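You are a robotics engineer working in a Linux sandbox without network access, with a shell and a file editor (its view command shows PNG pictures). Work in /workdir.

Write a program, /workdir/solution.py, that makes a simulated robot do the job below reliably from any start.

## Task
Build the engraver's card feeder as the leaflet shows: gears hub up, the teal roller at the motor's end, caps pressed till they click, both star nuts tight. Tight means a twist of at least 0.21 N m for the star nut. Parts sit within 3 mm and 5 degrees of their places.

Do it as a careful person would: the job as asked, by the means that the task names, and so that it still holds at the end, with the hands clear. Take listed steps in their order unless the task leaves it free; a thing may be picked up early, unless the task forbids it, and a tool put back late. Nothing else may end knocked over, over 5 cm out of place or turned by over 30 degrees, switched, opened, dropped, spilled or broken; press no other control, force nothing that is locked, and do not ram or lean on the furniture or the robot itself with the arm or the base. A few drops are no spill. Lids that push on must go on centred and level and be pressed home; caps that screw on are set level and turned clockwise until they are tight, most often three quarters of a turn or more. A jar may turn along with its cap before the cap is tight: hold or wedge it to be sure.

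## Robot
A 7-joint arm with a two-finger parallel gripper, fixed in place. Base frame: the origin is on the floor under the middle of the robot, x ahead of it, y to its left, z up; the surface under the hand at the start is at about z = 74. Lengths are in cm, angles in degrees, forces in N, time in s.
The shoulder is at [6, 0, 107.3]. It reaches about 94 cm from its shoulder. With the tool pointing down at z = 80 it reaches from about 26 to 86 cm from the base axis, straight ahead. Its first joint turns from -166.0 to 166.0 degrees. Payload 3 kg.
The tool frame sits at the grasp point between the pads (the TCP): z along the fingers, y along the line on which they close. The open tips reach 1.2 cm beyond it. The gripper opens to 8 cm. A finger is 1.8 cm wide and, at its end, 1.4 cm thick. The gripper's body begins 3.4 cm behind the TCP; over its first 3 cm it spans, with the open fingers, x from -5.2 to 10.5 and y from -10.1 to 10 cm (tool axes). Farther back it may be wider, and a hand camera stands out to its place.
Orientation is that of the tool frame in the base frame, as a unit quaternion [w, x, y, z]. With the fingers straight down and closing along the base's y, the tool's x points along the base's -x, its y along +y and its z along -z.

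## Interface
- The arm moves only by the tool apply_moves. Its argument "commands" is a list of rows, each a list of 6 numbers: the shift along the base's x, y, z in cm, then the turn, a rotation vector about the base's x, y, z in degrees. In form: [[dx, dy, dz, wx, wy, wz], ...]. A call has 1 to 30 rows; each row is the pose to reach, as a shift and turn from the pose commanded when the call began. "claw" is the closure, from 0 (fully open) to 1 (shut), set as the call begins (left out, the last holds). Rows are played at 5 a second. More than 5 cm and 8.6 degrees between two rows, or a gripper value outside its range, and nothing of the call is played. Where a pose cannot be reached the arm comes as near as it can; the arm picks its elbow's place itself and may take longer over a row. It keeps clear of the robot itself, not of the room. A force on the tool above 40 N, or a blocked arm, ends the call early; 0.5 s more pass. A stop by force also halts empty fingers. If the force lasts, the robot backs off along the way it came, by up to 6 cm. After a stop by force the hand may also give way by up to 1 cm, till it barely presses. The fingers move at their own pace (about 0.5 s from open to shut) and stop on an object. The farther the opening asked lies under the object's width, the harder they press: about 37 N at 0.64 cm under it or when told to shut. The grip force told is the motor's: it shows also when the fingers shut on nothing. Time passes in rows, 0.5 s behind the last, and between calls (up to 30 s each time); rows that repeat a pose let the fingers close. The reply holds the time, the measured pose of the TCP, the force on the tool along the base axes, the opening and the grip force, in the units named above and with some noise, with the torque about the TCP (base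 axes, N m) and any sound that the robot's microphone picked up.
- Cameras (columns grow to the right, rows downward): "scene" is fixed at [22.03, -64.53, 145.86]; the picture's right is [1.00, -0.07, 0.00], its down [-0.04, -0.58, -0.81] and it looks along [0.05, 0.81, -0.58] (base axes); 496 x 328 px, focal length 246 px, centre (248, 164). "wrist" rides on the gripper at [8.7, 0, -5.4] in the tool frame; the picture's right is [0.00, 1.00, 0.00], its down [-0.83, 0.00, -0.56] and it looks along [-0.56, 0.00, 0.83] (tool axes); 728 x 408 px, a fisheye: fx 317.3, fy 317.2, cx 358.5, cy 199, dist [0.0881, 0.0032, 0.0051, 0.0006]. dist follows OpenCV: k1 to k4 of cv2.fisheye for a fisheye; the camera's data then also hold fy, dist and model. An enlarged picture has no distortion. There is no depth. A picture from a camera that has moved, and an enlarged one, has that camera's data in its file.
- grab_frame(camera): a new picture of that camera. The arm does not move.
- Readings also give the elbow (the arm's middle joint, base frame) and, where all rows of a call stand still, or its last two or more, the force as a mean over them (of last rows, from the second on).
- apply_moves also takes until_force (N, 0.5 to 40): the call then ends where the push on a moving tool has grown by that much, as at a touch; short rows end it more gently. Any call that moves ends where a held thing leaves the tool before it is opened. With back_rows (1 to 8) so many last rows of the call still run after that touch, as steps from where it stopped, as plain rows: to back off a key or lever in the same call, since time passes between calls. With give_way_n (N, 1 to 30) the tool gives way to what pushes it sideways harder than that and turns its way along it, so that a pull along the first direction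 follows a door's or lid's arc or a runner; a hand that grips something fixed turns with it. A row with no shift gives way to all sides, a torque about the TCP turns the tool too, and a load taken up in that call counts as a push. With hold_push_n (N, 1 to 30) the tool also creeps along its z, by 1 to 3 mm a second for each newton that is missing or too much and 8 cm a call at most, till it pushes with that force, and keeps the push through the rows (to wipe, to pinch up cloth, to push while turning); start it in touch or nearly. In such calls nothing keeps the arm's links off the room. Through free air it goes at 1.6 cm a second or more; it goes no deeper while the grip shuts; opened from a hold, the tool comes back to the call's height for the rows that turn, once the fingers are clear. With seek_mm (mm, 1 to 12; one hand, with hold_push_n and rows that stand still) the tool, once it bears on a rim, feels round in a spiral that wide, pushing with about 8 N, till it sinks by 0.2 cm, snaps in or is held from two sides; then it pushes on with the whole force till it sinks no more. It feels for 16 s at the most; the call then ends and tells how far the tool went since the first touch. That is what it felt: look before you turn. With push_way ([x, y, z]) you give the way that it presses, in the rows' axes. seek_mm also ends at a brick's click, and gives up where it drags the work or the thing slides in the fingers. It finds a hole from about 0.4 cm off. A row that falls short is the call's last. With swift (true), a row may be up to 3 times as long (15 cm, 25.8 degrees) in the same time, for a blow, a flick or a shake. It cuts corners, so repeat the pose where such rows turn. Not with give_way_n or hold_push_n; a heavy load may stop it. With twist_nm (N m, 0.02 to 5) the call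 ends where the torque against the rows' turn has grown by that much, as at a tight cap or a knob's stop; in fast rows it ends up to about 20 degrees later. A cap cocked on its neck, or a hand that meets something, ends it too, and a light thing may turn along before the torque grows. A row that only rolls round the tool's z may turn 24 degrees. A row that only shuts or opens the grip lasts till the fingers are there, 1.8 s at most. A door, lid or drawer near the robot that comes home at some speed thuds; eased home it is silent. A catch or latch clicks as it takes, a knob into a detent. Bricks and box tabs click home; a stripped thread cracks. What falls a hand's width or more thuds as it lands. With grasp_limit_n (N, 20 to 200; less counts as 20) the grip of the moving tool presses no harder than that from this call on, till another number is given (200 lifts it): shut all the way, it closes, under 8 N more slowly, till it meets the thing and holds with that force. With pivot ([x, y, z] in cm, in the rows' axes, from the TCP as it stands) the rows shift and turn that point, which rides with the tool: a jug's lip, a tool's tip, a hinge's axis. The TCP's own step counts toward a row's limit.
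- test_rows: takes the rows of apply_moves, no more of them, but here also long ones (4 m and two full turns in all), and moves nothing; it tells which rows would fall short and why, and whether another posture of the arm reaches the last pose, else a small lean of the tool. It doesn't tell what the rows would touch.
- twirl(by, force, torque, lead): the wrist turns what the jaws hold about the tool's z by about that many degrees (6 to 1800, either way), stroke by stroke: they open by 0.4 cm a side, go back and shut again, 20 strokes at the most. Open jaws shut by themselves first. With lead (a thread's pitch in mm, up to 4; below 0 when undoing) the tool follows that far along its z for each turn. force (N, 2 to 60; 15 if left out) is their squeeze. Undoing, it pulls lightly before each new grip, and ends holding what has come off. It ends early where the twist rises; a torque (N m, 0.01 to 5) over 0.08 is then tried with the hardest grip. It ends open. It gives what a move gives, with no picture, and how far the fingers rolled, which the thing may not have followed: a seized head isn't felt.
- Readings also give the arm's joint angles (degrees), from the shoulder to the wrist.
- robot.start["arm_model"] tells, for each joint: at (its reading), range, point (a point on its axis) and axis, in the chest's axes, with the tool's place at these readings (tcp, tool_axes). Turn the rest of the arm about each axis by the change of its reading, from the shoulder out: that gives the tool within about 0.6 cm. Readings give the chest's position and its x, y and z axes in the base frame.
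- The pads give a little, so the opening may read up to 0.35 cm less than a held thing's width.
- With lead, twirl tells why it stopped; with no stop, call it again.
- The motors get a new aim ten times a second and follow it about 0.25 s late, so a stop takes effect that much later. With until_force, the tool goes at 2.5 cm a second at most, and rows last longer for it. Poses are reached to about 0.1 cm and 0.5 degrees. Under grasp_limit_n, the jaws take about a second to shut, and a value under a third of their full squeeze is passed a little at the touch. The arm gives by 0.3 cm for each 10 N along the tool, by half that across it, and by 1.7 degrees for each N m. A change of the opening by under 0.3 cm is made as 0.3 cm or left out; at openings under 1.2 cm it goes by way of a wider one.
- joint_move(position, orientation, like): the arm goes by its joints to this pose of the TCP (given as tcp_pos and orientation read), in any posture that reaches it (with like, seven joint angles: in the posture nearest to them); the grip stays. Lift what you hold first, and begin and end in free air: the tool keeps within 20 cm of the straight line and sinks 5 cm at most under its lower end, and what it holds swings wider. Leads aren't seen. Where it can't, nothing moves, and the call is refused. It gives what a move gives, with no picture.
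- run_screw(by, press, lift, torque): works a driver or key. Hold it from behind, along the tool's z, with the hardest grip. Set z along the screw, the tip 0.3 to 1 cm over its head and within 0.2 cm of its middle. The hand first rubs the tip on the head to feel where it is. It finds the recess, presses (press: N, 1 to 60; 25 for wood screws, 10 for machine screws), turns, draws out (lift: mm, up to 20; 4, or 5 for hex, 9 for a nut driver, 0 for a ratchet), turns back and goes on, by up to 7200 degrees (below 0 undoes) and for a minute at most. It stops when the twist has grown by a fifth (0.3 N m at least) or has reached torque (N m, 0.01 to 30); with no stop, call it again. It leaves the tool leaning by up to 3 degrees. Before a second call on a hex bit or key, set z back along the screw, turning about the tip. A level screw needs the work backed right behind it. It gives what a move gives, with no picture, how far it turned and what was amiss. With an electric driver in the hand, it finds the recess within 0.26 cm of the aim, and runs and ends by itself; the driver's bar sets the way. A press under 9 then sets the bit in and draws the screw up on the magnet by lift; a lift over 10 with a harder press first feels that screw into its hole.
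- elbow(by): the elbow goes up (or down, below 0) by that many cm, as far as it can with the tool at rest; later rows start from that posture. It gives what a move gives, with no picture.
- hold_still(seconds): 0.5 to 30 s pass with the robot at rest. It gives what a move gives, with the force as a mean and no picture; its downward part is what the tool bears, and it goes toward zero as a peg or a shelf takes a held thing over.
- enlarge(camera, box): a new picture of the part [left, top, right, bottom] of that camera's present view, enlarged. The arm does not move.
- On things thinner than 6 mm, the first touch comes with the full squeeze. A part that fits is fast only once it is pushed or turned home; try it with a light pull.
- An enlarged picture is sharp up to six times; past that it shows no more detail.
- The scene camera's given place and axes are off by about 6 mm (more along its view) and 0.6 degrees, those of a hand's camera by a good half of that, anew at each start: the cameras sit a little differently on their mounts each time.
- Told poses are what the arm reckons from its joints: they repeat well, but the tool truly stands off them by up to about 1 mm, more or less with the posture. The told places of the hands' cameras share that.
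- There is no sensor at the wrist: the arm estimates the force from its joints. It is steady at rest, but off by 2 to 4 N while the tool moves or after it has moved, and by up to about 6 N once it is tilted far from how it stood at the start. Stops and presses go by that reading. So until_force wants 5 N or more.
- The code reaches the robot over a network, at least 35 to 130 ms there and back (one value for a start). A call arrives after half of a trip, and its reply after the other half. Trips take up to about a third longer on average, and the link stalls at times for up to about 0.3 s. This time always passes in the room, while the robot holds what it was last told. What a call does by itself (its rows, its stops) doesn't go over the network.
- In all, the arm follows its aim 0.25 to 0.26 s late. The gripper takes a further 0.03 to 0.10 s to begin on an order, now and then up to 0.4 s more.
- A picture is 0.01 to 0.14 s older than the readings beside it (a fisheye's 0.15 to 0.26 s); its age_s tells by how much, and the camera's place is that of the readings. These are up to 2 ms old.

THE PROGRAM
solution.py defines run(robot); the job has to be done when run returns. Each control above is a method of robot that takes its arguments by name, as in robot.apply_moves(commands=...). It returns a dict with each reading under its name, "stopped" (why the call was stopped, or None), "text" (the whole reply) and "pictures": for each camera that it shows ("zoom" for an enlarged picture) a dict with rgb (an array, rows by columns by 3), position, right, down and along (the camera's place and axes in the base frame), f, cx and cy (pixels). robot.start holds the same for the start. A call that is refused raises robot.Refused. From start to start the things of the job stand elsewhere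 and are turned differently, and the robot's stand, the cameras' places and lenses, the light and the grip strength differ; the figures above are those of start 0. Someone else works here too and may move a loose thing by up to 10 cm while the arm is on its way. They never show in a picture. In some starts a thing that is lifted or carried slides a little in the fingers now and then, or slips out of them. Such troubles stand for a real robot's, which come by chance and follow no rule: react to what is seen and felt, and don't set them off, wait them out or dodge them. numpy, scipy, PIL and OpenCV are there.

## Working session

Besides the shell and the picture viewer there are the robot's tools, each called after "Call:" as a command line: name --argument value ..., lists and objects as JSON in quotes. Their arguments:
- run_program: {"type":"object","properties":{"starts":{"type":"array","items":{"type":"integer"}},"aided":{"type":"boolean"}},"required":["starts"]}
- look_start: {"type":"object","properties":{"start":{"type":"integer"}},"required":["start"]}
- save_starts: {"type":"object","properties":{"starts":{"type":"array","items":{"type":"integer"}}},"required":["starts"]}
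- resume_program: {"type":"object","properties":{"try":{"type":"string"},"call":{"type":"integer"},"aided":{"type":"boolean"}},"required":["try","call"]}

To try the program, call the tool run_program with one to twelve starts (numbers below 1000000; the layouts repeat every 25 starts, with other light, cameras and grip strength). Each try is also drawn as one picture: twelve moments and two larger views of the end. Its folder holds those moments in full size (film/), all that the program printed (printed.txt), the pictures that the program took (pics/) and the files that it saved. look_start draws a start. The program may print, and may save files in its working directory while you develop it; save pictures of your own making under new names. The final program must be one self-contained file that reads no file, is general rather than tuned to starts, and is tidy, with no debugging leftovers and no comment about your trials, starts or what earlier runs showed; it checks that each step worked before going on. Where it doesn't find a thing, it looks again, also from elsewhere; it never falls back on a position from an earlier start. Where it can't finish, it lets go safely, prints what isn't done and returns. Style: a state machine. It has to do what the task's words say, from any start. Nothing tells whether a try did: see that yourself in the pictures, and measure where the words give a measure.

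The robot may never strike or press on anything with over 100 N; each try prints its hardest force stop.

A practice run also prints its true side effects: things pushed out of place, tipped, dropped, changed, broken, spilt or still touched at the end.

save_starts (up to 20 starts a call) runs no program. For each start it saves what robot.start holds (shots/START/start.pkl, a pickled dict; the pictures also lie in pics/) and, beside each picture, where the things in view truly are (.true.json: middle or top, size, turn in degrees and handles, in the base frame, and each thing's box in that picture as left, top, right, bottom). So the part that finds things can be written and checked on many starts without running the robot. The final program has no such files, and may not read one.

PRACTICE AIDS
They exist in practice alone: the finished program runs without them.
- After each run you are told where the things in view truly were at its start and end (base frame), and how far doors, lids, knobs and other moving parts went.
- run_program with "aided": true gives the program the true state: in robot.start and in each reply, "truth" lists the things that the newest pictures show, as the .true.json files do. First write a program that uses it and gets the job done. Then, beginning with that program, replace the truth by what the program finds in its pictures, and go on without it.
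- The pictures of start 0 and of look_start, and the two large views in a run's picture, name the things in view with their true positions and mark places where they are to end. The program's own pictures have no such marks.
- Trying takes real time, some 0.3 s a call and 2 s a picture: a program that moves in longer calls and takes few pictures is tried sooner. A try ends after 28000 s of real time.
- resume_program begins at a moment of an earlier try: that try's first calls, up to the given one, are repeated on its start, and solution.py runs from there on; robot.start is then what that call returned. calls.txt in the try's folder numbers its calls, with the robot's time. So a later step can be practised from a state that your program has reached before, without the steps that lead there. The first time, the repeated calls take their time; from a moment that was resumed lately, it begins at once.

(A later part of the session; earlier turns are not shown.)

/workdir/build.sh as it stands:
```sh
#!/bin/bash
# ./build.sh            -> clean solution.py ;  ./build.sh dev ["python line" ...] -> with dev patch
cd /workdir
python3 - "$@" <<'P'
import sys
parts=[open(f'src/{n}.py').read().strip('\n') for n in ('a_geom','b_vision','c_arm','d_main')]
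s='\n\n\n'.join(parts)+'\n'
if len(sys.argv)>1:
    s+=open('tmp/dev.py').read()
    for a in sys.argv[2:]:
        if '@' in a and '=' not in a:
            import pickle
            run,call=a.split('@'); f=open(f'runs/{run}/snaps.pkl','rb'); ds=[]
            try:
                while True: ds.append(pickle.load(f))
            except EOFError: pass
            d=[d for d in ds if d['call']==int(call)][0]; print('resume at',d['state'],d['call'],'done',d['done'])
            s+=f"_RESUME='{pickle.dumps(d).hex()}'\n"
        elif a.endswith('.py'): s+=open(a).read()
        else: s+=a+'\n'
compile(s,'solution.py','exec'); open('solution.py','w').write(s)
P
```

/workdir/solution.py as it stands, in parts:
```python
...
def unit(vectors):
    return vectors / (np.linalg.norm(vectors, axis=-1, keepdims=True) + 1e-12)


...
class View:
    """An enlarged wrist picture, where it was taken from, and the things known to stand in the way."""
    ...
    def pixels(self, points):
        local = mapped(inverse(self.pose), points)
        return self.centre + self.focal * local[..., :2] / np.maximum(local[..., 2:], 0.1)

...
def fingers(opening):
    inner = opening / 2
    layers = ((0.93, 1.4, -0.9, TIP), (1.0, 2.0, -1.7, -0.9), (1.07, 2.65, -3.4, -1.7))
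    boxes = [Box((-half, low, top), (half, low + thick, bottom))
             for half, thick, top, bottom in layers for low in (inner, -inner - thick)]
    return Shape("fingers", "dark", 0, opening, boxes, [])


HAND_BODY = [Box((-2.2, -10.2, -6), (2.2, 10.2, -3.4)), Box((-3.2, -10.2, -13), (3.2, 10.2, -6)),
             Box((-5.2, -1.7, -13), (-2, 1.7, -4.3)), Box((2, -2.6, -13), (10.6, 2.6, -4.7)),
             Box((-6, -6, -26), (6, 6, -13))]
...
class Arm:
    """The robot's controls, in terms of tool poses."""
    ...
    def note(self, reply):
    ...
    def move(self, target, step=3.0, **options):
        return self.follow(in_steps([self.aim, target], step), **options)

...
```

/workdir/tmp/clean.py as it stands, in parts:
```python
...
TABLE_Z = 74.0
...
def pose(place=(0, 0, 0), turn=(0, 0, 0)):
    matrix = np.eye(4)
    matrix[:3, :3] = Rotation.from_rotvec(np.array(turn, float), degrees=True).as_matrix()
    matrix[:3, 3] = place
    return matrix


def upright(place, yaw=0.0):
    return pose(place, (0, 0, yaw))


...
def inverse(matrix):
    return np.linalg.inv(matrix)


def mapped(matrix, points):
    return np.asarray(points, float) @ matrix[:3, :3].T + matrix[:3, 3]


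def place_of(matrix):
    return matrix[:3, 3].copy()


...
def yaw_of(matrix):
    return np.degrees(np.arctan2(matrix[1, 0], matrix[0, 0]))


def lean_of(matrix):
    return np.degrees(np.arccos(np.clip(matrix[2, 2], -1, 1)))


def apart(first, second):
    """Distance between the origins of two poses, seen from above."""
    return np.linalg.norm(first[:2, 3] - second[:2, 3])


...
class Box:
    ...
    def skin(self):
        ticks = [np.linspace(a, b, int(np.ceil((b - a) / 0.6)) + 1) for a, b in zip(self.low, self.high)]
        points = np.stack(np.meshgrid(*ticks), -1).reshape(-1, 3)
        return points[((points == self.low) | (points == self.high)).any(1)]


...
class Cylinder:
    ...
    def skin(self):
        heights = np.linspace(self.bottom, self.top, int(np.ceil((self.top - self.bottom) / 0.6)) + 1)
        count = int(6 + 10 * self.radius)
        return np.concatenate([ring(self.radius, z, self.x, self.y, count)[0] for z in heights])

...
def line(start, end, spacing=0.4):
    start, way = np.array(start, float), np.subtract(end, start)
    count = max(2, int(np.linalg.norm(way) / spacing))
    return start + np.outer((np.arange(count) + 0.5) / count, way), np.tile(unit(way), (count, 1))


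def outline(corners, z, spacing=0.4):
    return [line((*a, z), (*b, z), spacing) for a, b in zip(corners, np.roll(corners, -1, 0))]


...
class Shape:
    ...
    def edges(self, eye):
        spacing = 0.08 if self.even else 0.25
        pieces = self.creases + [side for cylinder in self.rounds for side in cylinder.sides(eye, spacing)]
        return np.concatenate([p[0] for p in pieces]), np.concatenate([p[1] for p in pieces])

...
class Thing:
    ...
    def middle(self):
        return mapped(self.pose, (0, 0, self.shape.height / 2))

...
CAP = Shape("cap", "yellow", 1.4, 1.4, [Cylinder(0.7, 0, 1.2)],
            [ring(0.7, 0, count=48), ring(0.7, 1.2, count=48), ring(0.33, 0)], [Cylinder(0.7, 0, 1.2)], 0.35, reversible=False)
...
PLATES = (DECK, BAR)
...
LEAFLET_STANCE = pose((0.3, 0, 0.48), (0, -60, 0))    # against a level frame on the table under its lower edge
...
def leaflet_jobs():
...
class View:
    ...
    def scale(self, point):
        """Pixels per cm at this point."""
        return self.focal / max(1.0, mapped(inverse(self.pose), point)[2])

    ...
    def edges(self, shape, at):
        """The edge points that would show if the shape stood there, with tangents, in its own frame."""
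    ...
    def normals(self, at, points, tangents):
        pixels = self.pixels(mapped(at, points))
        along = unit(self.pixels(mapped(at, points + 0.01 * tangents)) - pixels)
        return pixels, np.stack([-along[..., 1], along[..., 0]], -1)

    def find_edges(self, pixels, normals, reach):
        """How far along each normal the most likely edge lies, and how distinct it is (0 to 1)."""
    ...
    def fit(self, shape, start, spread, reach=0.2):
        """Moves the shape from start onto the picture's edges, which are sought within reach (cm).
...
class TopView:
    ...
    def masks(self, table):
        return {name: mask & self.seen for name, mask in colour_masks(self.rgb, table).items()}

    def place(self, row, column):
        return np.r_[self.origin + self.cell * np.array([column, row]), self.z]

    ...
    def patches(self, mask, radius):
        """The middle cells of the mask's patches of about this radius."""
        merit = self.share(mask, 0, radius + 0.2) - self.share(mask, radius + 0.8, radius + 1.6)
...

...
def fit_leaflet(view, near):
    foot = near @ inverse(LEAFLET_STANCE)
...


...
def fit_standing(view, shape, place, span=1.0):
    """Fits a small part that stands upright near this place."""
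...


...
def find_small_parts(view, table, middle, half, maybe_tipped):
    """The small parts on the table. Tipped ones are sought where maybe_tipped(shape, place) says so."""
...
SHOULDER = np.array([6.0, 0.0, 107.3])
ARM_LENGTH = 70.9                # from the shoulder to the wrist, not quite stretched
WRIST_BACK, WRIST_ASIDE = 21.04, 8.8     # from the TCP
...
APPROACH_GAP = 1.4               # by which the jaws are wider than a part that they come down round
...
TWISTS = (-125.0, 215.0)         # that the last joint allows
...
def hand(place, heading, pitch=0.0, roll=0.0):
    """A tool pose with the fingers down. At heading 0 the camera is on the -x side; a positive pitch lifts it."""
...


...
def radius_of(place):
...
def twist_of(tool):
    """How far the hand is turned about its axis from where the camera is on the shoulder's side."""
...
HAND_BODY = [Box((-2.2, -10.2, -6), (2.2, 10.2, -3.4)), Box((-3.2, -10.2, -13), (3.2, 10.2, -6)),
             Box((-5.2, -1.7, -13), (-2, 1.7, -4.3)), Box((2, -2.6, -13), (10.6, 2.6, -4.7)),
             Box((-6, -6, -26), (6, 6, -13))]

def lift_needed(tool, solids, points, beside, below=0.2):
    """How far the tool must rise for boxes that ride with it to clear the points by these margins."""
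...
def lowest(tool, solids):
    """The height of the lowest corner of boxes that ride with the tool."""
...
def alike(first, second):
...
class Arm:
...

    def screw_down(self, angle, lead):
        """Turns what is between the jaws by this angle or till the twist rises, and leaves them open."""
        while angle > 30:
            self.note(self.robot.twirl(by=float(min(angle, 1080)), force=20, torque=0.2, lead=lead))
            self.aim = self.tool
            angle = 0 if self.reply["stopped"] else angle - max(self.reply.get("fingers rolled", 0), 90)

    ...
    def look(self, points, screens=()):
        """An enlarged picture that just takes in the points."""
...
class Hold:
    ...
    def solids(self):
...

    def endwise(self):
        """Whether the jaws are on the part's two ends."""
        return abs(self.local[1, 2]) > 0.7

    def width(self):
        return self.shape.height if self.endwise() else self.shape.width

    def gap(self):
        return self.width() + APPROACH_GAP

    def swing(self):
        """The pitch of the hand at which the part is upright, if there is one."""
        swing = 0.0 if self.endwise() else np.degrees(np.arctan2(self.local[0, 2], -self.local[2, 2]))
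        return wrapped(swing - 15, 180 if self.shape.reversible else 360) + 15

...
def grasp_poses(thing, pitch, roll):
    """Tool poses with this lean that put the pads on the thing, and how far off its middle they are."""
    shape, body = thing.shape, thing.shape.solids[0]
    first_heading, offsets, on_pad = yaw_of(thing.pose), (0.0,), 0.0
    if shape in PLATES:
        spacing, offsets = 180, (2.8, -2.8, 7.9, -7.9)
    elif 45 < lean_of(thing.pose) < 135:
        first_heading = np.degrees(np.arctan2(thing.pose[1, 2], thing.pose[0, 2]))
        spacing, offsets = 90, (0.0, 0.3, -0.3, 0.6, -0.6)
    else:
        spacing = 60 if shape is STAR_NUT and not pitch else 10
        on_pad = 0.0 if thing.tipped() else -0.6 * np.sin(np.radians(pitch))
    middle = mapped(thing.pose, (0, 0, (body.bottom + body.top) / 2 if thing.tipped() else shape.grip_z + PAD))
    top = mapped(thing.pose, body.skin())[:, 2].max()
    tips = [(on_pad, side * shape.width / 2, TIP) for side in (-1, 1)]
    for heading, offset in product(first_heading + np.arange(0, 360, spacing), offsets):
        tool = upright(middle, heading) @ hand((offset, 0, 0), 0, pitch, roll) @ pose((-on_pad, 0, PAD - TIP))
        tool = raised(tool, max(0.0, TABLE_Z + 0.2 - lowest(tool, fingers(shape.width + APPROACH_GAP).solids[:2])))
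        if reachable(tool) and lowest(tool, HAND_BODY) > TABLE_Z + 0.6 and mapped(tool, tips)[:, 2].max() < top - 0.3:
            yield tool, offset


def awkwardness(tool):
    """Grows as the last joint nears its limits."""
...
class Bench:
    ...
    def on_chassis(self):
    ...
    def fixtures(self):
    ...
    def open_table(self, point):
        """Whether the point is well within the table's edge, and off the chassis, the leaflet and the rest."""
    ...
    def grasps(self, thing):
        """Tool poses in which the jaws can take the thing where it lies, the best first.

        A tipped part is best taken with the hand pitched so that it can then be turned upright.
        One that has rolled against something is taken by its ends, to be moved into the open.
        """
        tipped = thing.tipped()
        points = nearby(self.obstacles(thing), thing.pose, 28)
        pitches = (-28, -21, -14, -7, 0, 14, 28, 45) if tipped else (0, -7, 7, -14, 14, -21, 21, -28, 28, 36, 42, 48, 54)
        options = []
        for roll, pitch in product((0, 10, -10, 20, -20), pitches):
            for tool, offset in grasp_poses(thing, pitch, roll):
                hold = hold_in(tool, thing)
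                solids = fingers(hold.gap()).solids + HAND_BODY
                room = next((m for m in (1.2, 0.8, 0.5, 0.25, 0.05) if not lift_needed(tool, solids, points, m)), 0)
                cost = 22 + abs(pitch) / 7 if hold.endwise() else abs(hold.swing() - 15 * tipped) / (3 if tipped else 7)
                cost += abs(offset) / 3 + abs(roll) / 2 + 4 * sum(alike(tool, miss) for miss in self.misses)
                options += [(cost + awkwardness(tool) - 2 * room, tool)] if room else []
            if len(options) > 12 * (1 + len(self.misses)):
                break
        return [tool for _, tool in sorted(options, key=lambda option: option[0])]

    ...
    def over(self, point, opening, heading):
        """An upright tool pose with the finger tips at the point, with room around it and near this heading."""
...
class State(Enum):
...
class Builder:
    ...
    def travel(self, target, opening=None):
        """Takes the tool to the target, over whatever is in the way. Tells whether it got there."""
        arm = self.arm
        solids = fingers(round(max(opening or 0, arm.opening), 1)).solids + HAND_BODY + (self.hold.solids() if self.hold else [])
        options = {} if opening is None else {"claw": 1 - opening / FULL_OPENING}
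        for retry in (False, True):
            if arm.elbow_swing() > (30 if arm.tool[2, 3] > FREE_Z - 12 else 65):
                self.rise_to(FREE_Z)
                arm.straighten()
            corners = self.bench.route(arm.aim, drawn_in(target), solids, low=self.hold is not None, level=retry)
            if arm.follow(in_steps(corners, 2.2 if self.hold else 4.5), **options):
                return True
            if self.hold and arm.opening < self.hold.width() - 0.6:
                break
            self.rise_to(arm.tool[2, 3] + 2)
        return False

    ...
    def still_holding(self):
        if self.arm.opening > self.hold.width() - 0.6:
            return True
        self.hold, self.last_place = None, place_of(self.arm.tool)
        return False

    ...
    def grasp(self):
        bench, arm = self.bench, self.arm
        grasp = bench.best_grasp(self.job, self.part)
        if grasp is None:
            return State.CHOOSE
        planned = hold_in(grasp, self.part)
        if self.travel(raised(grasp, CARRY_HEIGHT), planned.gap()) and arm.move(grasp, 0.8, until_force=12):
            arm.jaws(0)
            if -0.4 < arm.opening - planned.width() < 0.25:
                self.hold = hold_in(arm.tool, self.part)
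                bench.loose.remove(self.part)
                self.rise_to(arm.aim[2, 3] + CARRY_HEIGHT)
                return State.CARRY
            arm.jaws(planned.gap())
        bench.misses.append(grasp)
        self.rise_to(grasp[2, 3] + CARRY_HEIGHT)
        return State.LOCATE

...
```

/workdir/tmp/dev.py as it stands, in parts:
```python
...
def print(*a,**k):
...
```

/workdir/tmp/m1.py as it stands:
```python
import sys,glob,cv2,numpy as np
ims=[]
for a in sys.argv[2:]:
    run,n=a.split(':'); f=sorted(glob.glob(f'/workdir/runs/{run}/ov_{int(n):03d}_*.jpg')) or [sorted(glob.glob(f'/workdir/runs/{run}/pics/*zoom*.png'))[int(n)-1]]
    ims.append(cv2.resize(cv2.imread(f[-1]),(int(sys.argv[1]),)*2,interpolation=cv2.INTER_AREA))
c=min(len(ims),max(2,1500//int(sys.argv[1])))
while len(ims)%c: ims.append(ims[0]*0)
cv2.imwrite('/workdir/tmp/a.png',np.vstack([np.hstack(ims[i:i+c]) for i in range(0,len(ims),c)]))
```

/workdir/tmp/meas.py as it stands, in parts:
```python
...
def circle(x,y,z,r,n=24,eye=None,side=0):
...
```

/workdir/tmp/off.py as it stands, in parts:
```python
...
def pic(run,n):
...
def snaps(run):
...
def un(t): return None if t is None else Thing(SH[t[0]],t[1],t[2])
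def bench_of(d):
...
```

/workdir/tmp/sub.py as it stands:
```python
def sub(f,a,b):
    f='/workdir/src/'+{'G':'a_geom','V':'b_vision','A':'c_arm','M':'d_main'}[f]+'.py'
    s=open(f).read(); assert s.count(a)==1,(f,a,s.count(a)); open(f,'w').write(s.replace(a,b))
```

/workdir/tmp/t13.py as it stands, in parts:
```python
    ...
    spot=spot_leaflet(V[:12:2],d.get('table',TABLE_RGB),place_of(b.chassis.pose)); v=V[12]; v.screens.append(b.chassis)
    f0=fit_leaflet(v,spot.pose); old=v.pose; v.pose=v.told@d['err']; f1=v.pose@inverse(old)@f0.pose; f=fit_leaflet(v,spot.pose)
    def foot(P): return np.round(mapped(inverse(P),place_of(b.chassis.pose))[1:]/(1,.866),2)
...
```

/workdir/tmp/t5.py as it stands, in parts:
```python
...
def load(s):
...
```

View /workdir/tmp/a.png

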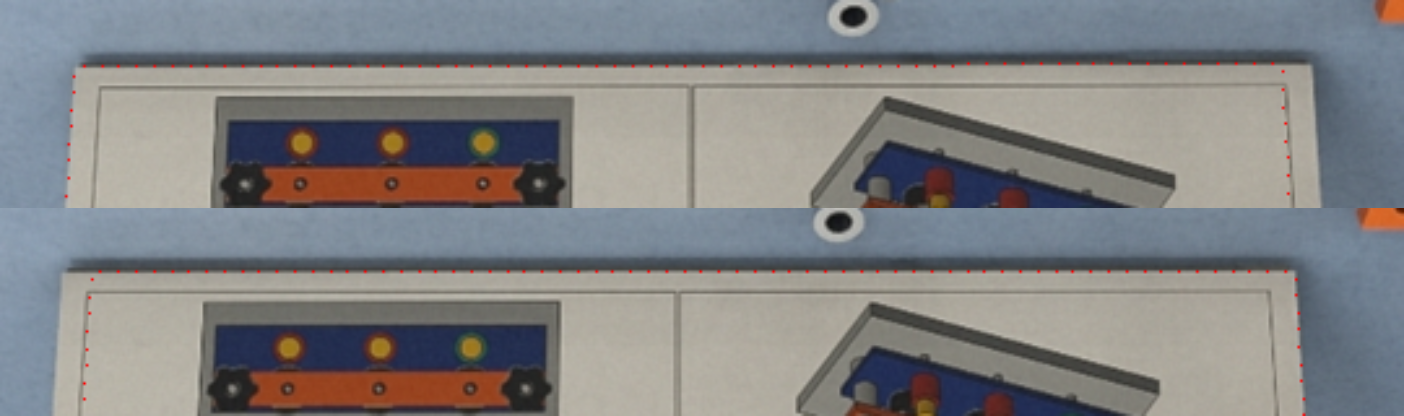

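```bash
cd /workdir/tmp; cat > e4.py <<'E'
from sub import sub
sub('G','''0.1, 41.0, [Box((0, -21, -0.1), (30.2, 21, 0))],
                outline([(0, -20.5), (30.05, -20.5), (30.05, 20.5), (0, 20.5)], 0, 0.6), period=360)''','''0.1, 42.0, [Box((0, -21, -0.1), (30, 21, 0))],
                outline([(0, -21), (30, -21), (30, 21), (0, 21)], 0, 0.6)
                + [line((2, y, 0), (25, y, 0), 1.2) for y in (-20, 20)], period=360)''')
sub('M','''        view = self.arm.look(mapped(spot.pose, [(x, y, 0) for x in (-4, 30) for y in (-26, 26)]), [bench.chassis])
        bench.leaflet = fit_leaflet(view, spot.pose)
        return State.CALIBRATE if bench.leaflet.score > 0.75 - 0.1 * attempt else State.SURVEY''','''        self.leaflet_view = self.arm.look(mapped(spot.pose, [(x, y, 0) for x in (-4, 30) for y in (-26, 26)]), [bench.chassis])
        bench.leaflet = fit_leaflet(self.leaflet_view, spot.pose)
        return State.CALIBRATE if bench.leaflet.score > 0.7 - 0.1 * attempt else State.SURVEY''')
sub('M','''        for view in self.views:
            view.pose = view.told @ arm.mount_error
''','''        for view in self.views + [self.leaflet_view]:
            view.pose = view.told @ arm.mount_error
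        bench.leaflet = max(bench.leaflet, fit_leaflet(self.leaflet_view, bench.leaflet.pose), key=lambda thing: thing.score > 0.6 and thing is not bench.leaflet)
''')
sub('M','''max(bench.leaflet, fit_leaflet(self.leaflet_view, bench.leaflet.pose), key=lambda thing: thing.score > 0.6 and thing is not bench.leaflet)''','''fit_leaflet(self.leaflet_view, bench.leaflet.pose)''')
sub('M','''        self.views = []                          # of the last sweep over the table
''','''        self.views = []                          # of the last sweep over the table
        self.leaflet_view = None
''')
sub('V','''    foot = near @ inverse(LEAFLET_STANCE)
''','''    foot = upright((*near[:2, 3], TABLE_Z), yaw_of(near))
''')
E
python3 e4.py; sed -i '/if .18. in run/,$d; s/f=fit_leaflet(v,spot.pose)$/f=fit_leaflet(v,f0.pose)/' t13.py;  python3 t13.py 029_start18 030_start18 029_start15 030_start15 027_start40 027_start31  027_start34  027_start39  027_start57 030_start20 030_start21 030_start23 027_start26 027_start27 027_start29 027_start35 027_start36 027_start38 027_start53 029_start16| cut -d' ' -f1-3,5- | sed 's/\[.*raw/raw/; s/moved.*refit/refit/'
```

```text
029_start18 0.74 0.99 raw [ 3.83 17.7 ] refit [ 4.23 18.02] 0.38 59.9
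030_start18 0.73 0.99 raw [ 3.85 17.55] refit [ 4.24 17.97] 0.36 59.9
029_start15 0.76 0.99 raw [ 2.65 13.43] refit [ 2.19 14.32] 0.58 60.0
030_start15 0.75 0.97 raw [ 2.02 13.45] refit [ 2.2  14.37] 0.57 60.1
027_start40 0.98 0.99 raw [ 2.22 14.74] refit [ 2.26 14.37] 0.49 60.0
027_start31 0.8 0.96 raw [-10.99  25.71] refit [-11.33  25.21] 0.55 60.0
027_start34 0.94 0.95 raw [-5.66 14.  ] refit [-5.91 13.93] 0.56 60.0
027_start39 0.98 0.99 raw [-3.45 23.11] refit [-3.61 22.47] 0.61 60.2
027_start57 0.75 0.98 raw [-6.14 14.35] refit [-5.64 15.13] 0.49 60.1
030_start20 0.99 0.99 raw [ 7.7  18.66] refit [ 8.15 18.92] 0.5 60.1
030_start21 1.0 1.0 raw [-1.77 24.27] refit [-1.86 24.56] 0.58 60.1
030_start23 0.9 0.99 raw [-2.15 10.99] refit [-3.05  9.7 ] 0.55 60.1
027_start26 0.76 0.99 raw [ 3.61 18.47] refit [ 4.22 18.85] 0.53 60.0
027_start27 0.96 0.99 raw [ 0.08 24.32] refit [ 0.53 23.37] 0.53 60.1
027_start29 0.99 0.99 raw [ 3.45 19.94] refit [ 3.68 20.19] 0.51 60.1
027_start35 0.99 0.99 raw [ 1.71 24.82] refit [ 2.13 24.75] 0.62 60.4
027_start36 0.98 0.98 raw [ 1.77 23.56] refit [ 1.19 23.59] 0.55 60.0
027_start38 0.97 0.99 raw [-3.43 18.83] refit [-3.33 19.35] 0.47 59.9
027_start53 0.99 0.99 raw [ 3.21 15.26] refit [ 2.96 15.33] 0.5 60.0
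029_start16 0.88 0.98 raw [ 4.71 21.13] refit [ 4.79 20.38] 0.59 60.2
```

```bash
cd /workdir; ./build.sh; cat >> solution.py <<'E'

def run(robot):
    arm=Arm(robot); sc=robot.start['pictures']['scene']; eye=np.array(sc['position']); ims=[]
    p=np.array([38,-28,108.]); d=unit(p+(0,0,8)-eye)
    for k in (0,1):
        h=unit(np.cross(d,(0,0,1))); z=np.cross(d,h); z=-z if z[2]>0 else z
        T=np.eye(4); T[:3,3]=p
        T[:3,:3]=np.c_[np.cross(d,z),d,z] if k==0 else np.c_[-d,np.cross(z,-d),z]
        arm.move(T); arm.note(robot.hold_still(seconds=.5))
        v=View(sc); c=v.pixels(mapped(arm.tool,(2 if k==0 else 0,0,-8)))
        v=View(robot.enlarge(camera='scene',box=[int(c[0]-64),int(c[1]-64),int(c[0]+64),int(c[1]+64)])['pictures']['zoom']); im=v.rgb[:,:,::-1].copy()
        for b in fingers(8.0).solids+HAND_BODY:
            lo,hi=np.array(b.low,float),np.array(b.high,float); a=1-k
            q=[[lo[k],lo[2]],[hi[k],lo[2]],[hi[k],hi[2]],[lo[k],hi[2]]]; P=np.zeros((4,3)); P[:,[k,2]]=q; P[:,a]=(lo[a]+hi[a])/2
            cv2.polylines(im,[np.int32(v.pixels(mapped(arm.tool,P)))],True,(0,0,255),1)
        ims.append(im)
    cv2.imwrite('hand.png',np.hstack(ims))
E
```

```text
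(no output)
```

Call:
run_program --starts '[0]' --aided true

```text
start 0: the program ran to its end; ended at 10 s after 6 calls; force stops 0; side effects: none; picture: runs/031_start0/film.png
truly, at the start (base frame, cm): feeder chassis middle [42.4, 33.8, 78.1], turned -138.0 degrees; feeder deck middle [31.2, 64.5, 75.7], turned -65.0 degrees; bearing bar middle [38.3, 67.7, 75.8], turned -65.0 degrees; drive gear middle [44.6, 52.1, 74.6], turned -22.0 degrees; drive roller middle [52.3, 18.3, 75.1], turned -48.0 degrees; cleaning roller middle [60.2, 31.0, 75.1], turned 82.0 degrees; drive gear middle [22.3, 43.0, 74.6], turned -126.0 degrees; drive roller middle [53.1, 11.5, 75.1], turned -105.0 degrees; pinch roller middle [67.6, 5.8, 75.1], turned -162.0 degrees; drive gear middle [26.6, 52.5, 74.6], turned -73.0 degrees; drive roller middle [58.8, 5.7, 75.1], turned -170.0 degrees; pinch roller middle [51.3, 26.0, 75.1], turned -92.0 degrees; idler gear middle [34.5, 49.6, 74.6], turned -56.0 degrees; spacer sleeve middle [63.6, 8.4, 75.2], turned -153.0 degrees; idler gear middle [13.0, 59.2, 74.6], turned -153.0 degrees; spacer sleeve middle [65.0, 25.9, 75.2], turned 89.0 degrees
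truly, at the end (base frame, cm): feeder chassis middle [42.4, 33.8, 78.1], turned -138.0 degrees; feeder deck middle [31.2, 64.5, 75.7], turned -65.0 degrees; bearing bar middle [38.3, 67.7, 75.8], turned -65.0 degrees; drive gear middle [44.6, 52.1, 74.6], turned -22.0 degrees; drive gear middle [22.3, 43.0, 74.6], turned -126.0 degrees; drive roller middle [53.1, 11.5, 75.1], turned -105.0 degrees; pinch roller middle [67.6, 5.8, 75.1], turned -162.0 degrees; drive gear middle [26.6, 52.5, 74.6], turned -73.0 degrees; drive roller middle [58.8, 5.7, 75.1], turned -170.0 degrees; idler gear middle [34.5, 49.6, 74.6], turned -56.0 degrees; spacer sleeve middle [63.6, 8.4, 75.2], turned -153.0 degrees
```

View /workdir/runs/031_start0/hand.png

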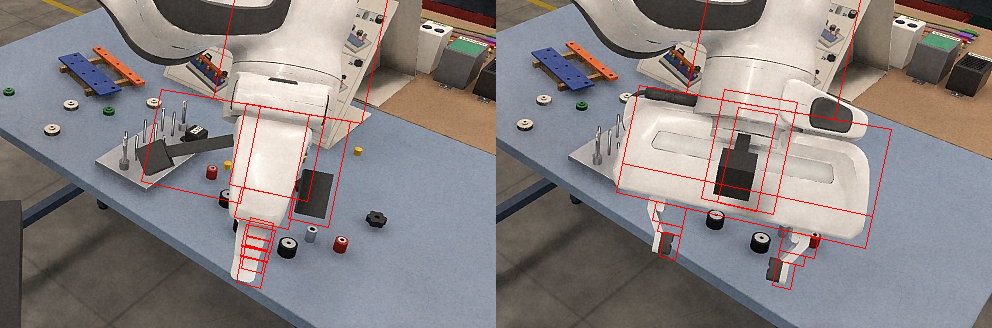

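```bash
cd /workdir; python3 -c "
import cv2,numpy as np
im=cv2.imread('runs/031_start0/hand.png'); cv2.imwrite('tmp/a.png',cv2.resize(im[60:300,120:380],None,fx=3.2,fy=3.2,interpolation=cv2.INTER_CUBIC))"
```

```text
(no output)
```

View /workdir/tmp/a.png

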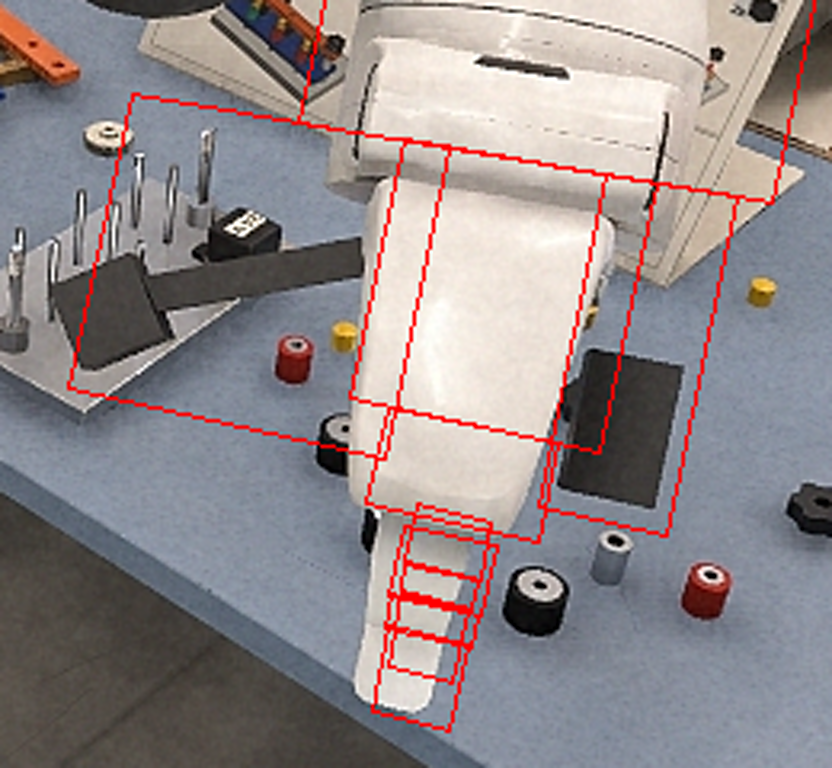

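```bash
cd /workdir/tmp; cat > t14.py <<'E'
from off import *
M=[]
for s in range(65):
    st=pickle.load(open(f'/workdir/shots/{s}/start.pkl','rb'))
    class R: start=st
    a=Arm(R); M.append(np.r_[place_of(a.mount),a.mount[:3,2]])
print(np.round(np.min(M,0),2),np.round(np.max(M,0),2))
E
python3 t14.py; cat > e5.py <<'E'
from sub import sub
sub('A','''Box((2, -2.6, -13), (10.6, 2.6, -4.7)),
             Box((-6, -6, -26), (6, 6, -13))]''','''Box((2, -1.2, -13), (7.2, 1.2, -7.0)),
             Box((7.2, -2.2, -13), (11.2, 2.2, -4.8)), Box((-6, -6, -26), (6, 6, -13))]''')
sub('A','''    def endwise(self):
        """Whether the jaws are on the part's two ends."""
        return abs(self.local[1, 2]) > 0.7

    def width(self):
        return self.shape.height if self.endwise() else self.shape.width

    def gap(self):
        return self.width() + APPROACH_GAP
''','''    def askew(self):
        """Whether the jaws are on the part's ends or corners, so that no pitch of the hand stands it up."""
        return abs(self.local[1, 2]) > 0.36

    def width(self):
        along = min(1.0, abs(self.local[1, 2])) * self.askew()
        return along * self.shape.height + np.sqrt(1 - along ** 2) * self.shape.width

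    def gap(self):
        return round(self.width() + APPROACH_GAP, 1)

    def fits(self, opening):
        """Whether jaws that stop at this opening can have the part between them."""
        least = min(self.shape.width, 0.7 * self.shape.height) if self.askew() else self.width()
        return least - 0.4 < opening < self.width() + (0.6 if self.askew() else 0.25)
''')
sub('A','swing = 0.0 if self.endwise() else','swing = 0.0 if self.askew() else')
sub('A','spacing, offsets = 90, (0.0, 0.3, -0.3, 0.6, -0.6)','spacing, offsets = 22.5, (0.0, 0.4, -0.4, 0.8, -0.8, 1.2, -1.2)')
sub('A','''                room = next((m for m in (1.2, 0.8, 0.5, 0.25, 0.05) if not lift_needed(tool, solids, points, m)), 0)
                cost = 22 + abs(pitch) / 7 if hold.endwise() else abs(hold.swing() - 15 * tipped) / (3 if tipped else 7)
                cost += abs(offset) / 3 + abs(roll) / 2 + 4 * sum(alike(tool, miss) for miss in self.misses)
                options += [(cost + awkwardness(tool) - 2 * room, tool)] if room else []
''','''                if lift_needed(tool, solids, points, 0.05):
                    continue
                room = next((m for m in (1.2, 0.8, 0.5, 0.25) if not lift_needed(tool, solids, points, m)), 0)
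                cost = abs(hold.swing() - 15 * tipped) / (3 if tipped else 7)
                if hold.askew():
                    cost = 27 - 5 * abs(hold.local[1, 2]) + abs(pitch) / 7
                cost += abs(offset) / 3 if thing.shape in PLATES else 4 * offset ** 2
                cost += abs(roll) / 2 + 4 * sum(alike(tool, miss) for miss in self.misses)
                options.append((cost + awkwardness(tool) - 2 * room, tool))
''')
sub('A','One that has rolled against something is taken by its ends, to be moved into the open.','One that has rolled against something is taken askew, to be moved into the open.')
sub('M','if -0.4 < arm.opening - planned.width() < 0.25:','if planned.fits(arm.opening):')
sub('M','if self.hold and arm.opening < self.hold.width() - 0.6:','if self.hold and arm.empty():')
sub('M','if self.arm.opening > self.hold.width() - 0.6:','if not self.arm.empty():')
sub('A','''    def screw_down(''','''    def empty(self):
        """Whether the jaws have shut on nothing."""
        return self.opening < 0.4

    def screw_down(''')
# floor-aware finger height
sub('A','''    top = mapped(thing.pose, body.skin())[:, 2].max()
''','''    top = mapped(thing.pose, body.skin())[:, 2].max()
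    floor = TABLE_Z if shape in PLATES else max(TABLE_Z, thing.skin()[:, 2].min() + 0.1)
''')
sub('A','max(0.0, TABLE_Z + 0.2 - lowest(tool, fingers(shape.width','max(0.0, floor + 0.2 - lowest(tool, fingers(shape.width')
E
python3 e5.py; cd ..; for r in "030_start17 5" "030_start21 17" ; do set -- $r; awk "/^## $(($2-1)) /,/^## $2 /" runs/$1/log.txt | grep "small\|claw': 1.0\|force': 6\|force': 12.*stopped" | grep -v "small $" | sed -E 's/(red rol|teal ro|star nu|drive r|spacer ) [01]\.[0-9]+,? ?//g; s/F\[.*\] w/w/; s/ apply [0-9]+//; s/ g[0-9].*q7/ q7/; s/: the force.*//' | grep -v "small $" | cut -c1-110 | head -34; done
```

```text
[ 8.6  -0.02 -5.28 -0.56 -0.    0.83] [ 8.79  0.05 -4.98 -0.56  0.    0.83]
   v104 small cap 1.00 TIPPED 93
  c543 t847 {'claw': 1.0} -> [44.01, 18.61, 75.68] w1.26 q7 -154  
  c546 t855 {'until_force': 6} -> [43.85, 16.78, 75.7] w1.26 q7 2  
   v105 small cap 0.71 TIPPED 180
   v106 small cap 0.73 TIPPED 90
  c560 t877 {'claw': 1.0} -> [43.12, 16.62, 75.68] w1.65 q7 -154  
   v107 small cap 0.88 TIPPED 180
  c568 t889 {'claw': 1.0} -> [43.59, 16.61, 75.7] w1.29 q7 -169  
  c571 t898 {'until_force': 6} -> [43.96, 16.78, 75.68] w1.29 q7 -3  
   v108 small cap 0.98 TIPPED 89, 
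   v109 small cap 0.92 TIPPED 90
  c585 t922 {'claw': 1.0} -> [43.19, 15.6, 75.76] w1.29 q7 -147  
  c588 t926 {'until_force': 6} -> [42.77, 16.72, 76.14] w1.29 q7 -72  
   v110 small cap 0.96 TIPPED 87
   v111 small cap 1.00 TIPPED 89
  c604 t958 {'claw': 1.0} -> [43.53, 16.98, 75.65] w1.23 q7 103  
  c609 t971 {'until_force': 6} -> [43.28, 14.1, 75.77] w1.23 q7 100  
   v112 small cap 1.00 TIPPED 89, 
   v113 small cap 1.00 TIPPED 88
   v114 small cap 0.98 TIPPED 88
   v115 small cap 1.00 TIPPED 88
   v116 small cap 0.86 TIPPED 89
  c646 t1037 {'claw': 1.0} -> [43.16, 13.94, 75.44] w1.33 q7 -117  
  c649 t1043 {'until_force': 6} -> [43.01, 14.03, 75.47] w1.33 q7 -46  
   v117 small cap 0.89 TIPPED 88
   v118 small cap 1.00 TIPPED 89
  c663 t1070 {'claw': 1.0} -> [42.83, 14.08, 75.75] w1.29 q7 104  
  c669 t1086 {'until_force': 6} -> [43.46, 14.8, 75.73] w1.29 q7 -10  
   v119 small cap 1.00, 
   v120 small cap 1.00
  c681 t1104 {'claw': 1.0} -> [43.25, 14.33, 75.52] w1.29 q7 -36  
  c696 t1120 {'claw': 1.0} -> [33.04, 38.26, 84.96] w0.0 q7 -34  
```

```bash
cd /workdir; awk '/^## tipped 5/,/^## 5 /' runs/030_start17/log.txt | grep "idler\|claw': 1.0\|force': 6" | sed -E 's/(red rol|teal ro|star nu|drive [rg]|spacer |cap) [01]\.[0-9]+,? ?//g; s/F\[.*\] w/w/; s/ apply [0-9]+//; s/ g[0-9].*q7/ q7/; s/: the force.*//; s/\{.*\} ->//; s/small idler g//' | cut -c1-70 | tr '\n' ';' | sed 's/  */ /g'; echo; sed -n '/^GRASP  c61[0-9]/,/^GRASP  c63/p' runs/030_start21/log.txt | cut -c1-250 | head -8;  python3 tmp/m1.py 300 030_start21:104 030_start21:106 030_start21:107 030_start21:109 030_start21:111 030_start21:113 030_start21:114 030_start21:116 030_start21:118 030_start21:120
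```

```text
## tipped 5 idler gear at [22. 53.1 80.2] c148; v37 0.97 TIPPED 180;CHOOSE idler gear at the far end c152;CHOOSE idler gear at the far end c155; v41 0.99 TIPPED 180; v42 0.97 TIPPED 180; v43 0.96 TIPPED 180; v44 0.97 TIPPED 180;CHOOSE idler gear at the far end c181; v51 0.87 TIPPED 180; c189 t310 [21.39, 53.66, 75.72] w2.19 q7 -82 ; c192 t317 [21.61, 53.87, 75.94] w2.19 q7 -24 stopped in row 8; v52 0.80 TIPPED 90;CHOOSE idler gear at the far end c198; v53 0.78 TIPPED 92; c205 t344 [20.92, 53.16, 75.89] w2.14 q7 -193 ; c209 t354 [22.14, 53.35, 75.69] w2.14 q7 -5 ; v54 0.95 TIPPED 180;CHOOSE idler gear at the far end c215;CHOOSE idler gear at the far end c218; v56 0.94 TIPPED 180; v58 0.97 TIPPED 180, ; v59 0.97 TIPPED 180;CHOOSE idler gear at the far end c245; v68 0.82 TIPPED 180; c252 t429 [22.63, 53.46, 75.76] w2.16 q7 -115 ; c255 t435 [21.66, 53.88, 75.9] w2.16 q7 -32 stopped in row 8; v69 0.72 TIPPED 90;CHOOSE idler gear at the far end c261; v70 0.79 TIPPED 92; c268 t462 [21.42, 53.46, 75.98] w2.16 q7 -196 ; c272 t472 [22.15, 53.49, 75.7] w2.16 q7 -8 ; v71 0.96 TIPPED 180;CHOOSE idler gear at the far end c278; v72 0.84 TIPPED 180; c284 t490 [22.88, 53.52, 75.7] w2.14 q7 -127 ; c287 t497 [21.63, 53.8, 75.84] w2.14 q7 -38 ; v73 0.71 TIPPED 90;CHOOSE idler gear at the far end c293; v74 0.81 TIPPED 91; c302 t527 [21.87, 53.44, 75.87] w2.14 q7 -190 ; c306 t538 [22.16, 53.44, 75.72] w2.14 q7 -3 ; v75 0.93 TIPPED 180;CHOOSE idler gear at the far end c312; v76 0.84 TIPPED 180; c318 t555 [22.41, 53.24, 75.72] w2.14 q7 -124 ; c321 t562 [21.69, 53.88, 75.88] w2.14 q7 -36 stopped in row 8; v77 0.75 TIPPED 90;CHOOSE idler gear at the far end c327; v78 0.76 TIPPED 180; c335 t586 [22.17, 52.67, 75.71] w2.25 q7 -93 ; c338 t592 [21.61, 53.88, 75.7] w2.25 q7 -27 ; v79 0.97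;CHOOSE idler gear at the far end c344; v80 1.00; c350 t611 [21.58, 53.17, 75.42] w2.16 q7 -42 ; v82 held idler gear 0.96 [49.35 27.29 82.98] yaw 127.4 lean 0.3 loc; v83 pin idler gear 0.94 [49.30 27.23 75.39] yaw 127.6 lean 0.2 move;## 5 idler gear c364: CHO LOC SEARCH@148 CHO LOC CHO SEARCH@155 CHO LO;
```

View /workdir/tmp/a.png

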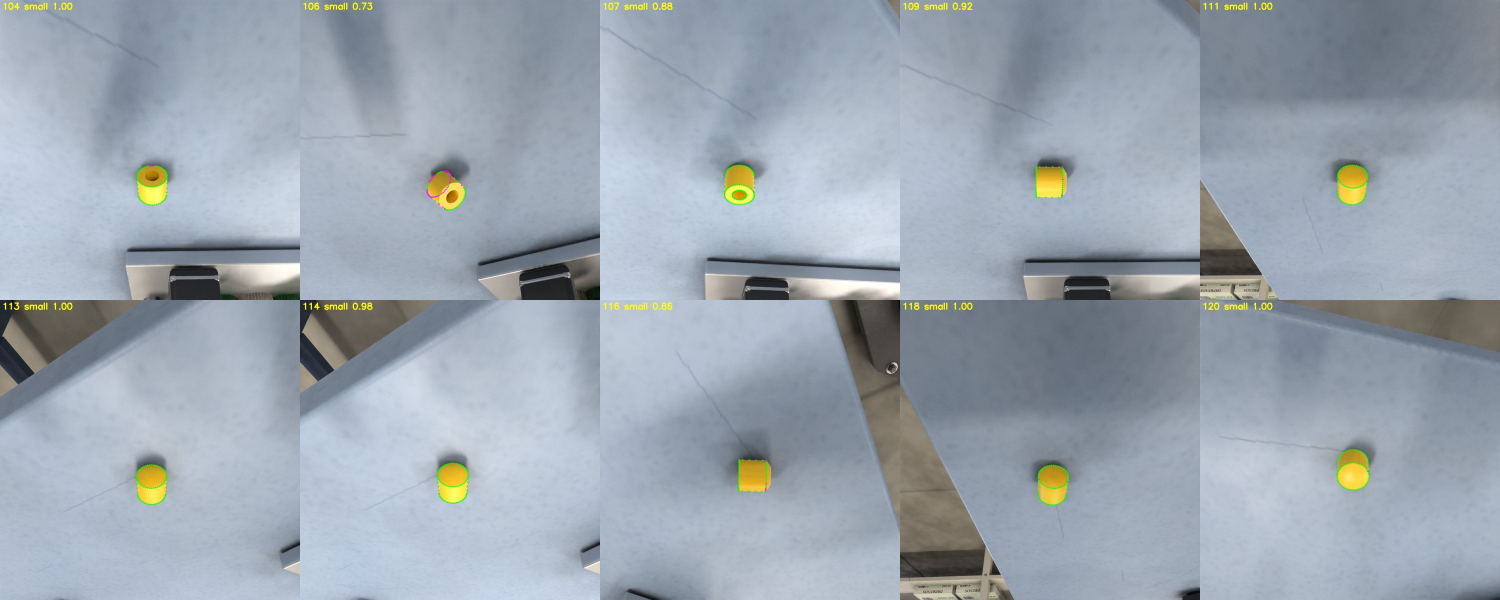

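```bash
cd /workdir; grep -A5 "v113 small" runs/030_start21/log.txt | sed -E 's/F\[.*\] w/w/' | cut -c1-230; grep -A6 "v37 small" runs/030_start17/log.txt | grep -v plate| cut -c1-130;  python3 tmp/m1.py 370 030_start17:38 030_start17:55 030_start17:53 030_start17:78
```

```text
   v113 small cap 1.00 TIPPED 88
GRASP  c620
  c621 t995 apply 2 {'claw': 0.65} -> [42.97, 13.98, 81.65] w2.8 g0.1 q3 -0 q7 0  {'out of reach, approached as far as the arm can': 'row 1 (row 1: joint 6 at its end (1 is at the shoulder); short by 0.4 cm and 0.0 degrees)'}
  c622 t996 apply 1 {} -> [42.92, 13.96, 83.63] w2.8 g0.2 q3 0 q7 0  
  c623 t998 apply 9 {'claw': 0.65} -> [42.95, 13.93, 78.69] w2.8 g0.0 q3 -1 q7 1  {'out of reach, approached as far as the arm can': 'row 9 (row 9: joint 6 at its end (1 is at the shoulder); short by 0.1 cm and 3.0 degrees)'}
  c624 t999 apply 1 {} -> [42.92, 13.92, 80.72] w2.8 g0.0 q3 -1 q7 1  
   v37 small idler g 0.97 TIPPED 180
CHOOSE idler gear at the far end c152
LOCATE  c152
  c153 t244 apply 9 {'claw': 0.0} -> [21.09, 53.71, 83.69] F[-1.6, -1.0, 0.2] w8.0 g0.1 q3 32 q7 -90  
   v38 small 
CHOOSE idler gear at the far end c155
```

View /workdir/tmp/a.png

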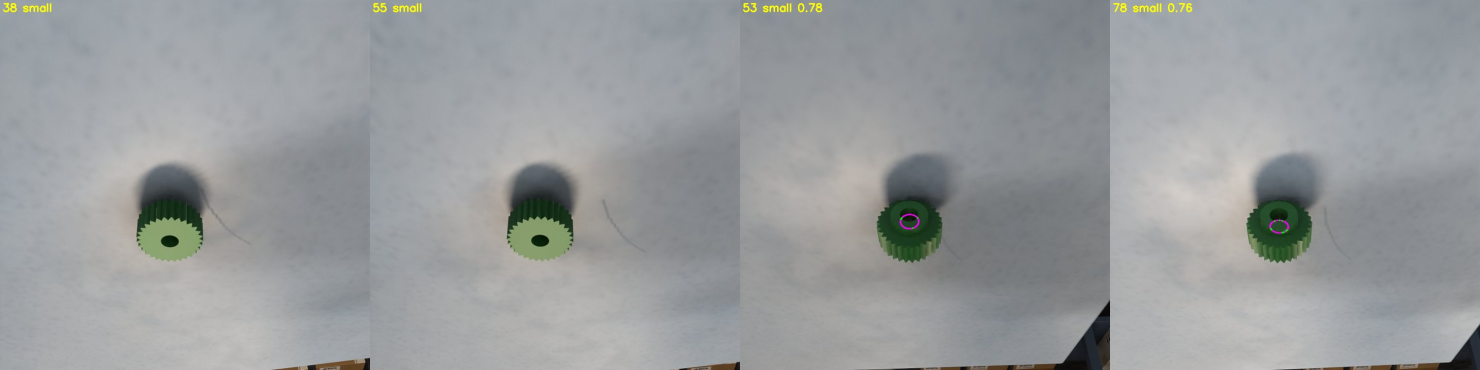

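```bash
cd /workdir/tmp; cat > e6.py <<'E'
from sub import sub
sub('A','''def overstretch(tool):
    """By how much the wrist would be too far from the shoulder."""
    x, y, z = (SHOULDER - place_of(tool)) @ tool[:3, :3]
    return max(0.0, np.hypot(np.hypot(x, y) - WRIST_ASIDE, z + WRIST_BACK) - ARM_LENGTH)


def reachable(tool):
    return not overstretch(tool) and radius_of(place_of(tool)) > 27 and TWISTS[0] <= twist_of(tool) <= TWISTS[1]
''','''def wrist_of(tool):
    """How far the wrist would be from the shoulder, and how far it would be bent."""
    x, y, z = (SHOULDER - place_of(tool)) @ tool[:3, :3]
    across, along = np.hypot(x, y) - WRIST_ASIDE, z + WRIST_BACK
    distance = np.hypot(across, along)
    to_elbow = np.arccos(min(1.0, (FOREARM ** 2 + distance ** 2 - UPPER_ARM ** 2) / (2 * FOREARM * distance)))
    return distance, np.degrees(np.arctan2(across, -along) - to_elbow) - FOREARM_CRANK


def overstretch(tool):
    return max(0.0, wrist_of(tool)[0] - (UPPER_ARM + FOREARM - 1.05))


def reachable(tool):
    wrist_free = wrist_of(tool)[1] > -24 and TWISTS[0] <= twist_of(tool) <= TWISTS[1]
    return wrist_free and not overstretch(tool) and radius_of(place_of(tool)) > 27
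''')
sub('A','''ARM_LENGTH = 70.9                # from the shoulder to the wrist, not quite stretched
''','''UPPER_ARM, FOREARM, FOREARM_CRANK = 32.66, 39.28, 12.1
''')
sub('V','''    if not shape.reversible:
        inverted = pose(''','''    if not shape.reversible:
        other_way = fits[0].pose @ pose((0, 0, shape.solids[0].bottom + shape.solids[0].top), (180, 0, 0))
        fits[0].pose = max(fits[0].pose, other_way, key=lambda at: bore_evidence(view, shape, at))
        inverted = pose(''')
sub('V','''        fits[-1].score += 0.06 * (shape is CAP)      # only its hole tells it from an upright one
''','''        for fit in fits:
            fit.score += 0.1 * bore_evidence(view, shape, fit.pose)
''')
sub('V','''def fit_tipped(view''','''def bore_evidence(view, shape, at):
    """Above 0 if the part's bore shows where it would in this pose, below 0 if it does not."""
    points, tangents = view.edges(shape, at)
    bore = np.linalg.norm(points[:, :2], axis=1) < 0.5
    if not bore.any():
        return 0.0
    offset, weight = view.find_edges(*view.normals(at, points[bore], tangents[bore]), 3)
    return float(np.mean(weight * (np.abs(offset) < 1.2))) - 0.5


def fit_tipped(view''')
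sub('V','''        for row, column in np.argwhere(plan.patches(masks[shape.colour], shape.width / 2) & on_table):
            spot = np.r_[plan.place(row, column)[:2], TABLE_Z]
            if any(apart(pose(spot), thing.pose) < 1.5 and thing.score > 0.9 for thing in found):
                continue
            fits = [fit_standing(view, shape, spot)]
            if (fits[0].score < 0.9 or shape is CAP) and maybe_tipped(shape, spot):''','''        for row, column in np.argwhere(plan.patches(masks[shape.colour], shape.width / 2)):
            spot = np.r_[plan.place(row, column)[:2], TABLE_Z]
            known = any(apart(pose(spot), thing.pose) < 1.5 and thing.score > 0.9 for thing in found)
            if known or not (on_table[row, column] or sought(shape, spot)):
                continue
            fits = [fit_standing(view, shape, spot)]
            if (fits[0].score < 0.9 or shape is CAP) and sought(shape, spot):''')
sub('V','''middle, half, maybe_tipped):
    """The small parts on the table. Tipped ones are sought where maybe_tipped(shape, place) says so."""''','''middle, half, sought):
    """The small parts on the table. Where sought(shape, place) says so, they are found even if they have tipped over."""''')
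E
python3 e6.py; cat >> off.py <<'E'
def overlay(v,things,size=300,crop=None):
    im=v.rgb[:,:,::-1].copy()
    for t in things:
        m=replace(t.shape,creases=t.shape.creases+t.shape.teeth)
        for q in v.pixels(mapped(t.pose,v.edges(m,t.pose)[0])): cv2.circle(im,(int(q[0]*16),int(q[1]*16)),12,(0,0,255),-1,cv2.LINE_AA,4)
        a,b=v.pixels(mapped(t.pose,[(0,0,t.shape.height/2),(0,0,t.shape.height+1.5)])); cv2.line(im,tuple(map(int,a)),tuple(map(int,b)),(255,0,0),1)
    if crop is not None:
        c=v.pixels(crop[0]); r=crop[1]*v.scale(crop[0]); im=cv2.getRectSubPix(im,(int(2*r),int(2*r)),(float(c[0]),float(c[1])))
    im=cv2.resize(im,(size,size),interpolation=cv2.INTER_AREA); cv2.putText(im,' '.join(f'{t.score:.2f}/{lean_of(t.pose):.0f}' for t in things),(3,14),0,.5,(0,255,255),1); return im
def sheet(ims,c):
    while len(ims)%c: ims.append(ims[0]*0)
    cv2.imwrite('/workdir/tmp/a.png',np.vstack([np.hstack(ims[i:i+c]) for i in range(0,len(ims),c)]))
def view_of(run,n):
    d=[d for d in snaps(run) if d['n']<n][-1]; b=bench_of(d); b.table=d['table']; b.outline=d['outline']
    v=View(pic(run,n),d['err']); v.screens=[Thing(fingers(8.0),v.told@inverse(d['mount']))]+b.fixtures()+b.on_chassis(); return v,b,d
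E
cat > t15.py <<'E'
from off import *
print([j['range'] for j in pickle.load(open('/workdir/shots/0/start.pkl','rb'))['arm_model']['joints']] if 0 else str(pickle.load(open('/workdir/shots/0/start.pkl','rb'))['arm_model'])[-520:-200])
ims=[]
for run,ns in (('030_start17',(38,52,53,69,70,73,74,77,78)),('030_start21',(104,105,106,107,108,110,111,112,113,117,119,120)),('029_start16',(28,31,32))):
    for n in ns:
        v,b,d=view_of(run,n); sh=leaflet_jobs()[d['done']].shape; mid=d['last'] if d['state']=='SEARCH' else un(d['part']).middle()
        f=[t for t in find_small_parts(v,b.table,mid,9,lambda s,at:s is sh and b.open_table(at)) if t.shape is sh]
        ims.append(overlay(v,f,185,(f[0].middle() if f else mid,2.4)))
sheet(ims,8)
E
python3 t15.py
```

```text
9.0]], 'point': [[6.0, 0.0, 0.0], [6.0, 0.0, 0.0], [-2.7, -4.94, 29.97], [3.98, -0.88, 32.58], [35.46, 17.99, 18.59], [35.46, 17.99, 18.59], [43.01, 22.5, 7.89]], 'axis': [[0.0, 0.0, 1.0], [-0.4939, 0.8695, 0.0], [-0.2754, -0.1565, 0.9485], [-0.5171, 0.8559, -0.009], [0.7204, 0.4295, -0.5446], [-0.5124, 0.8587, -0.0006
```

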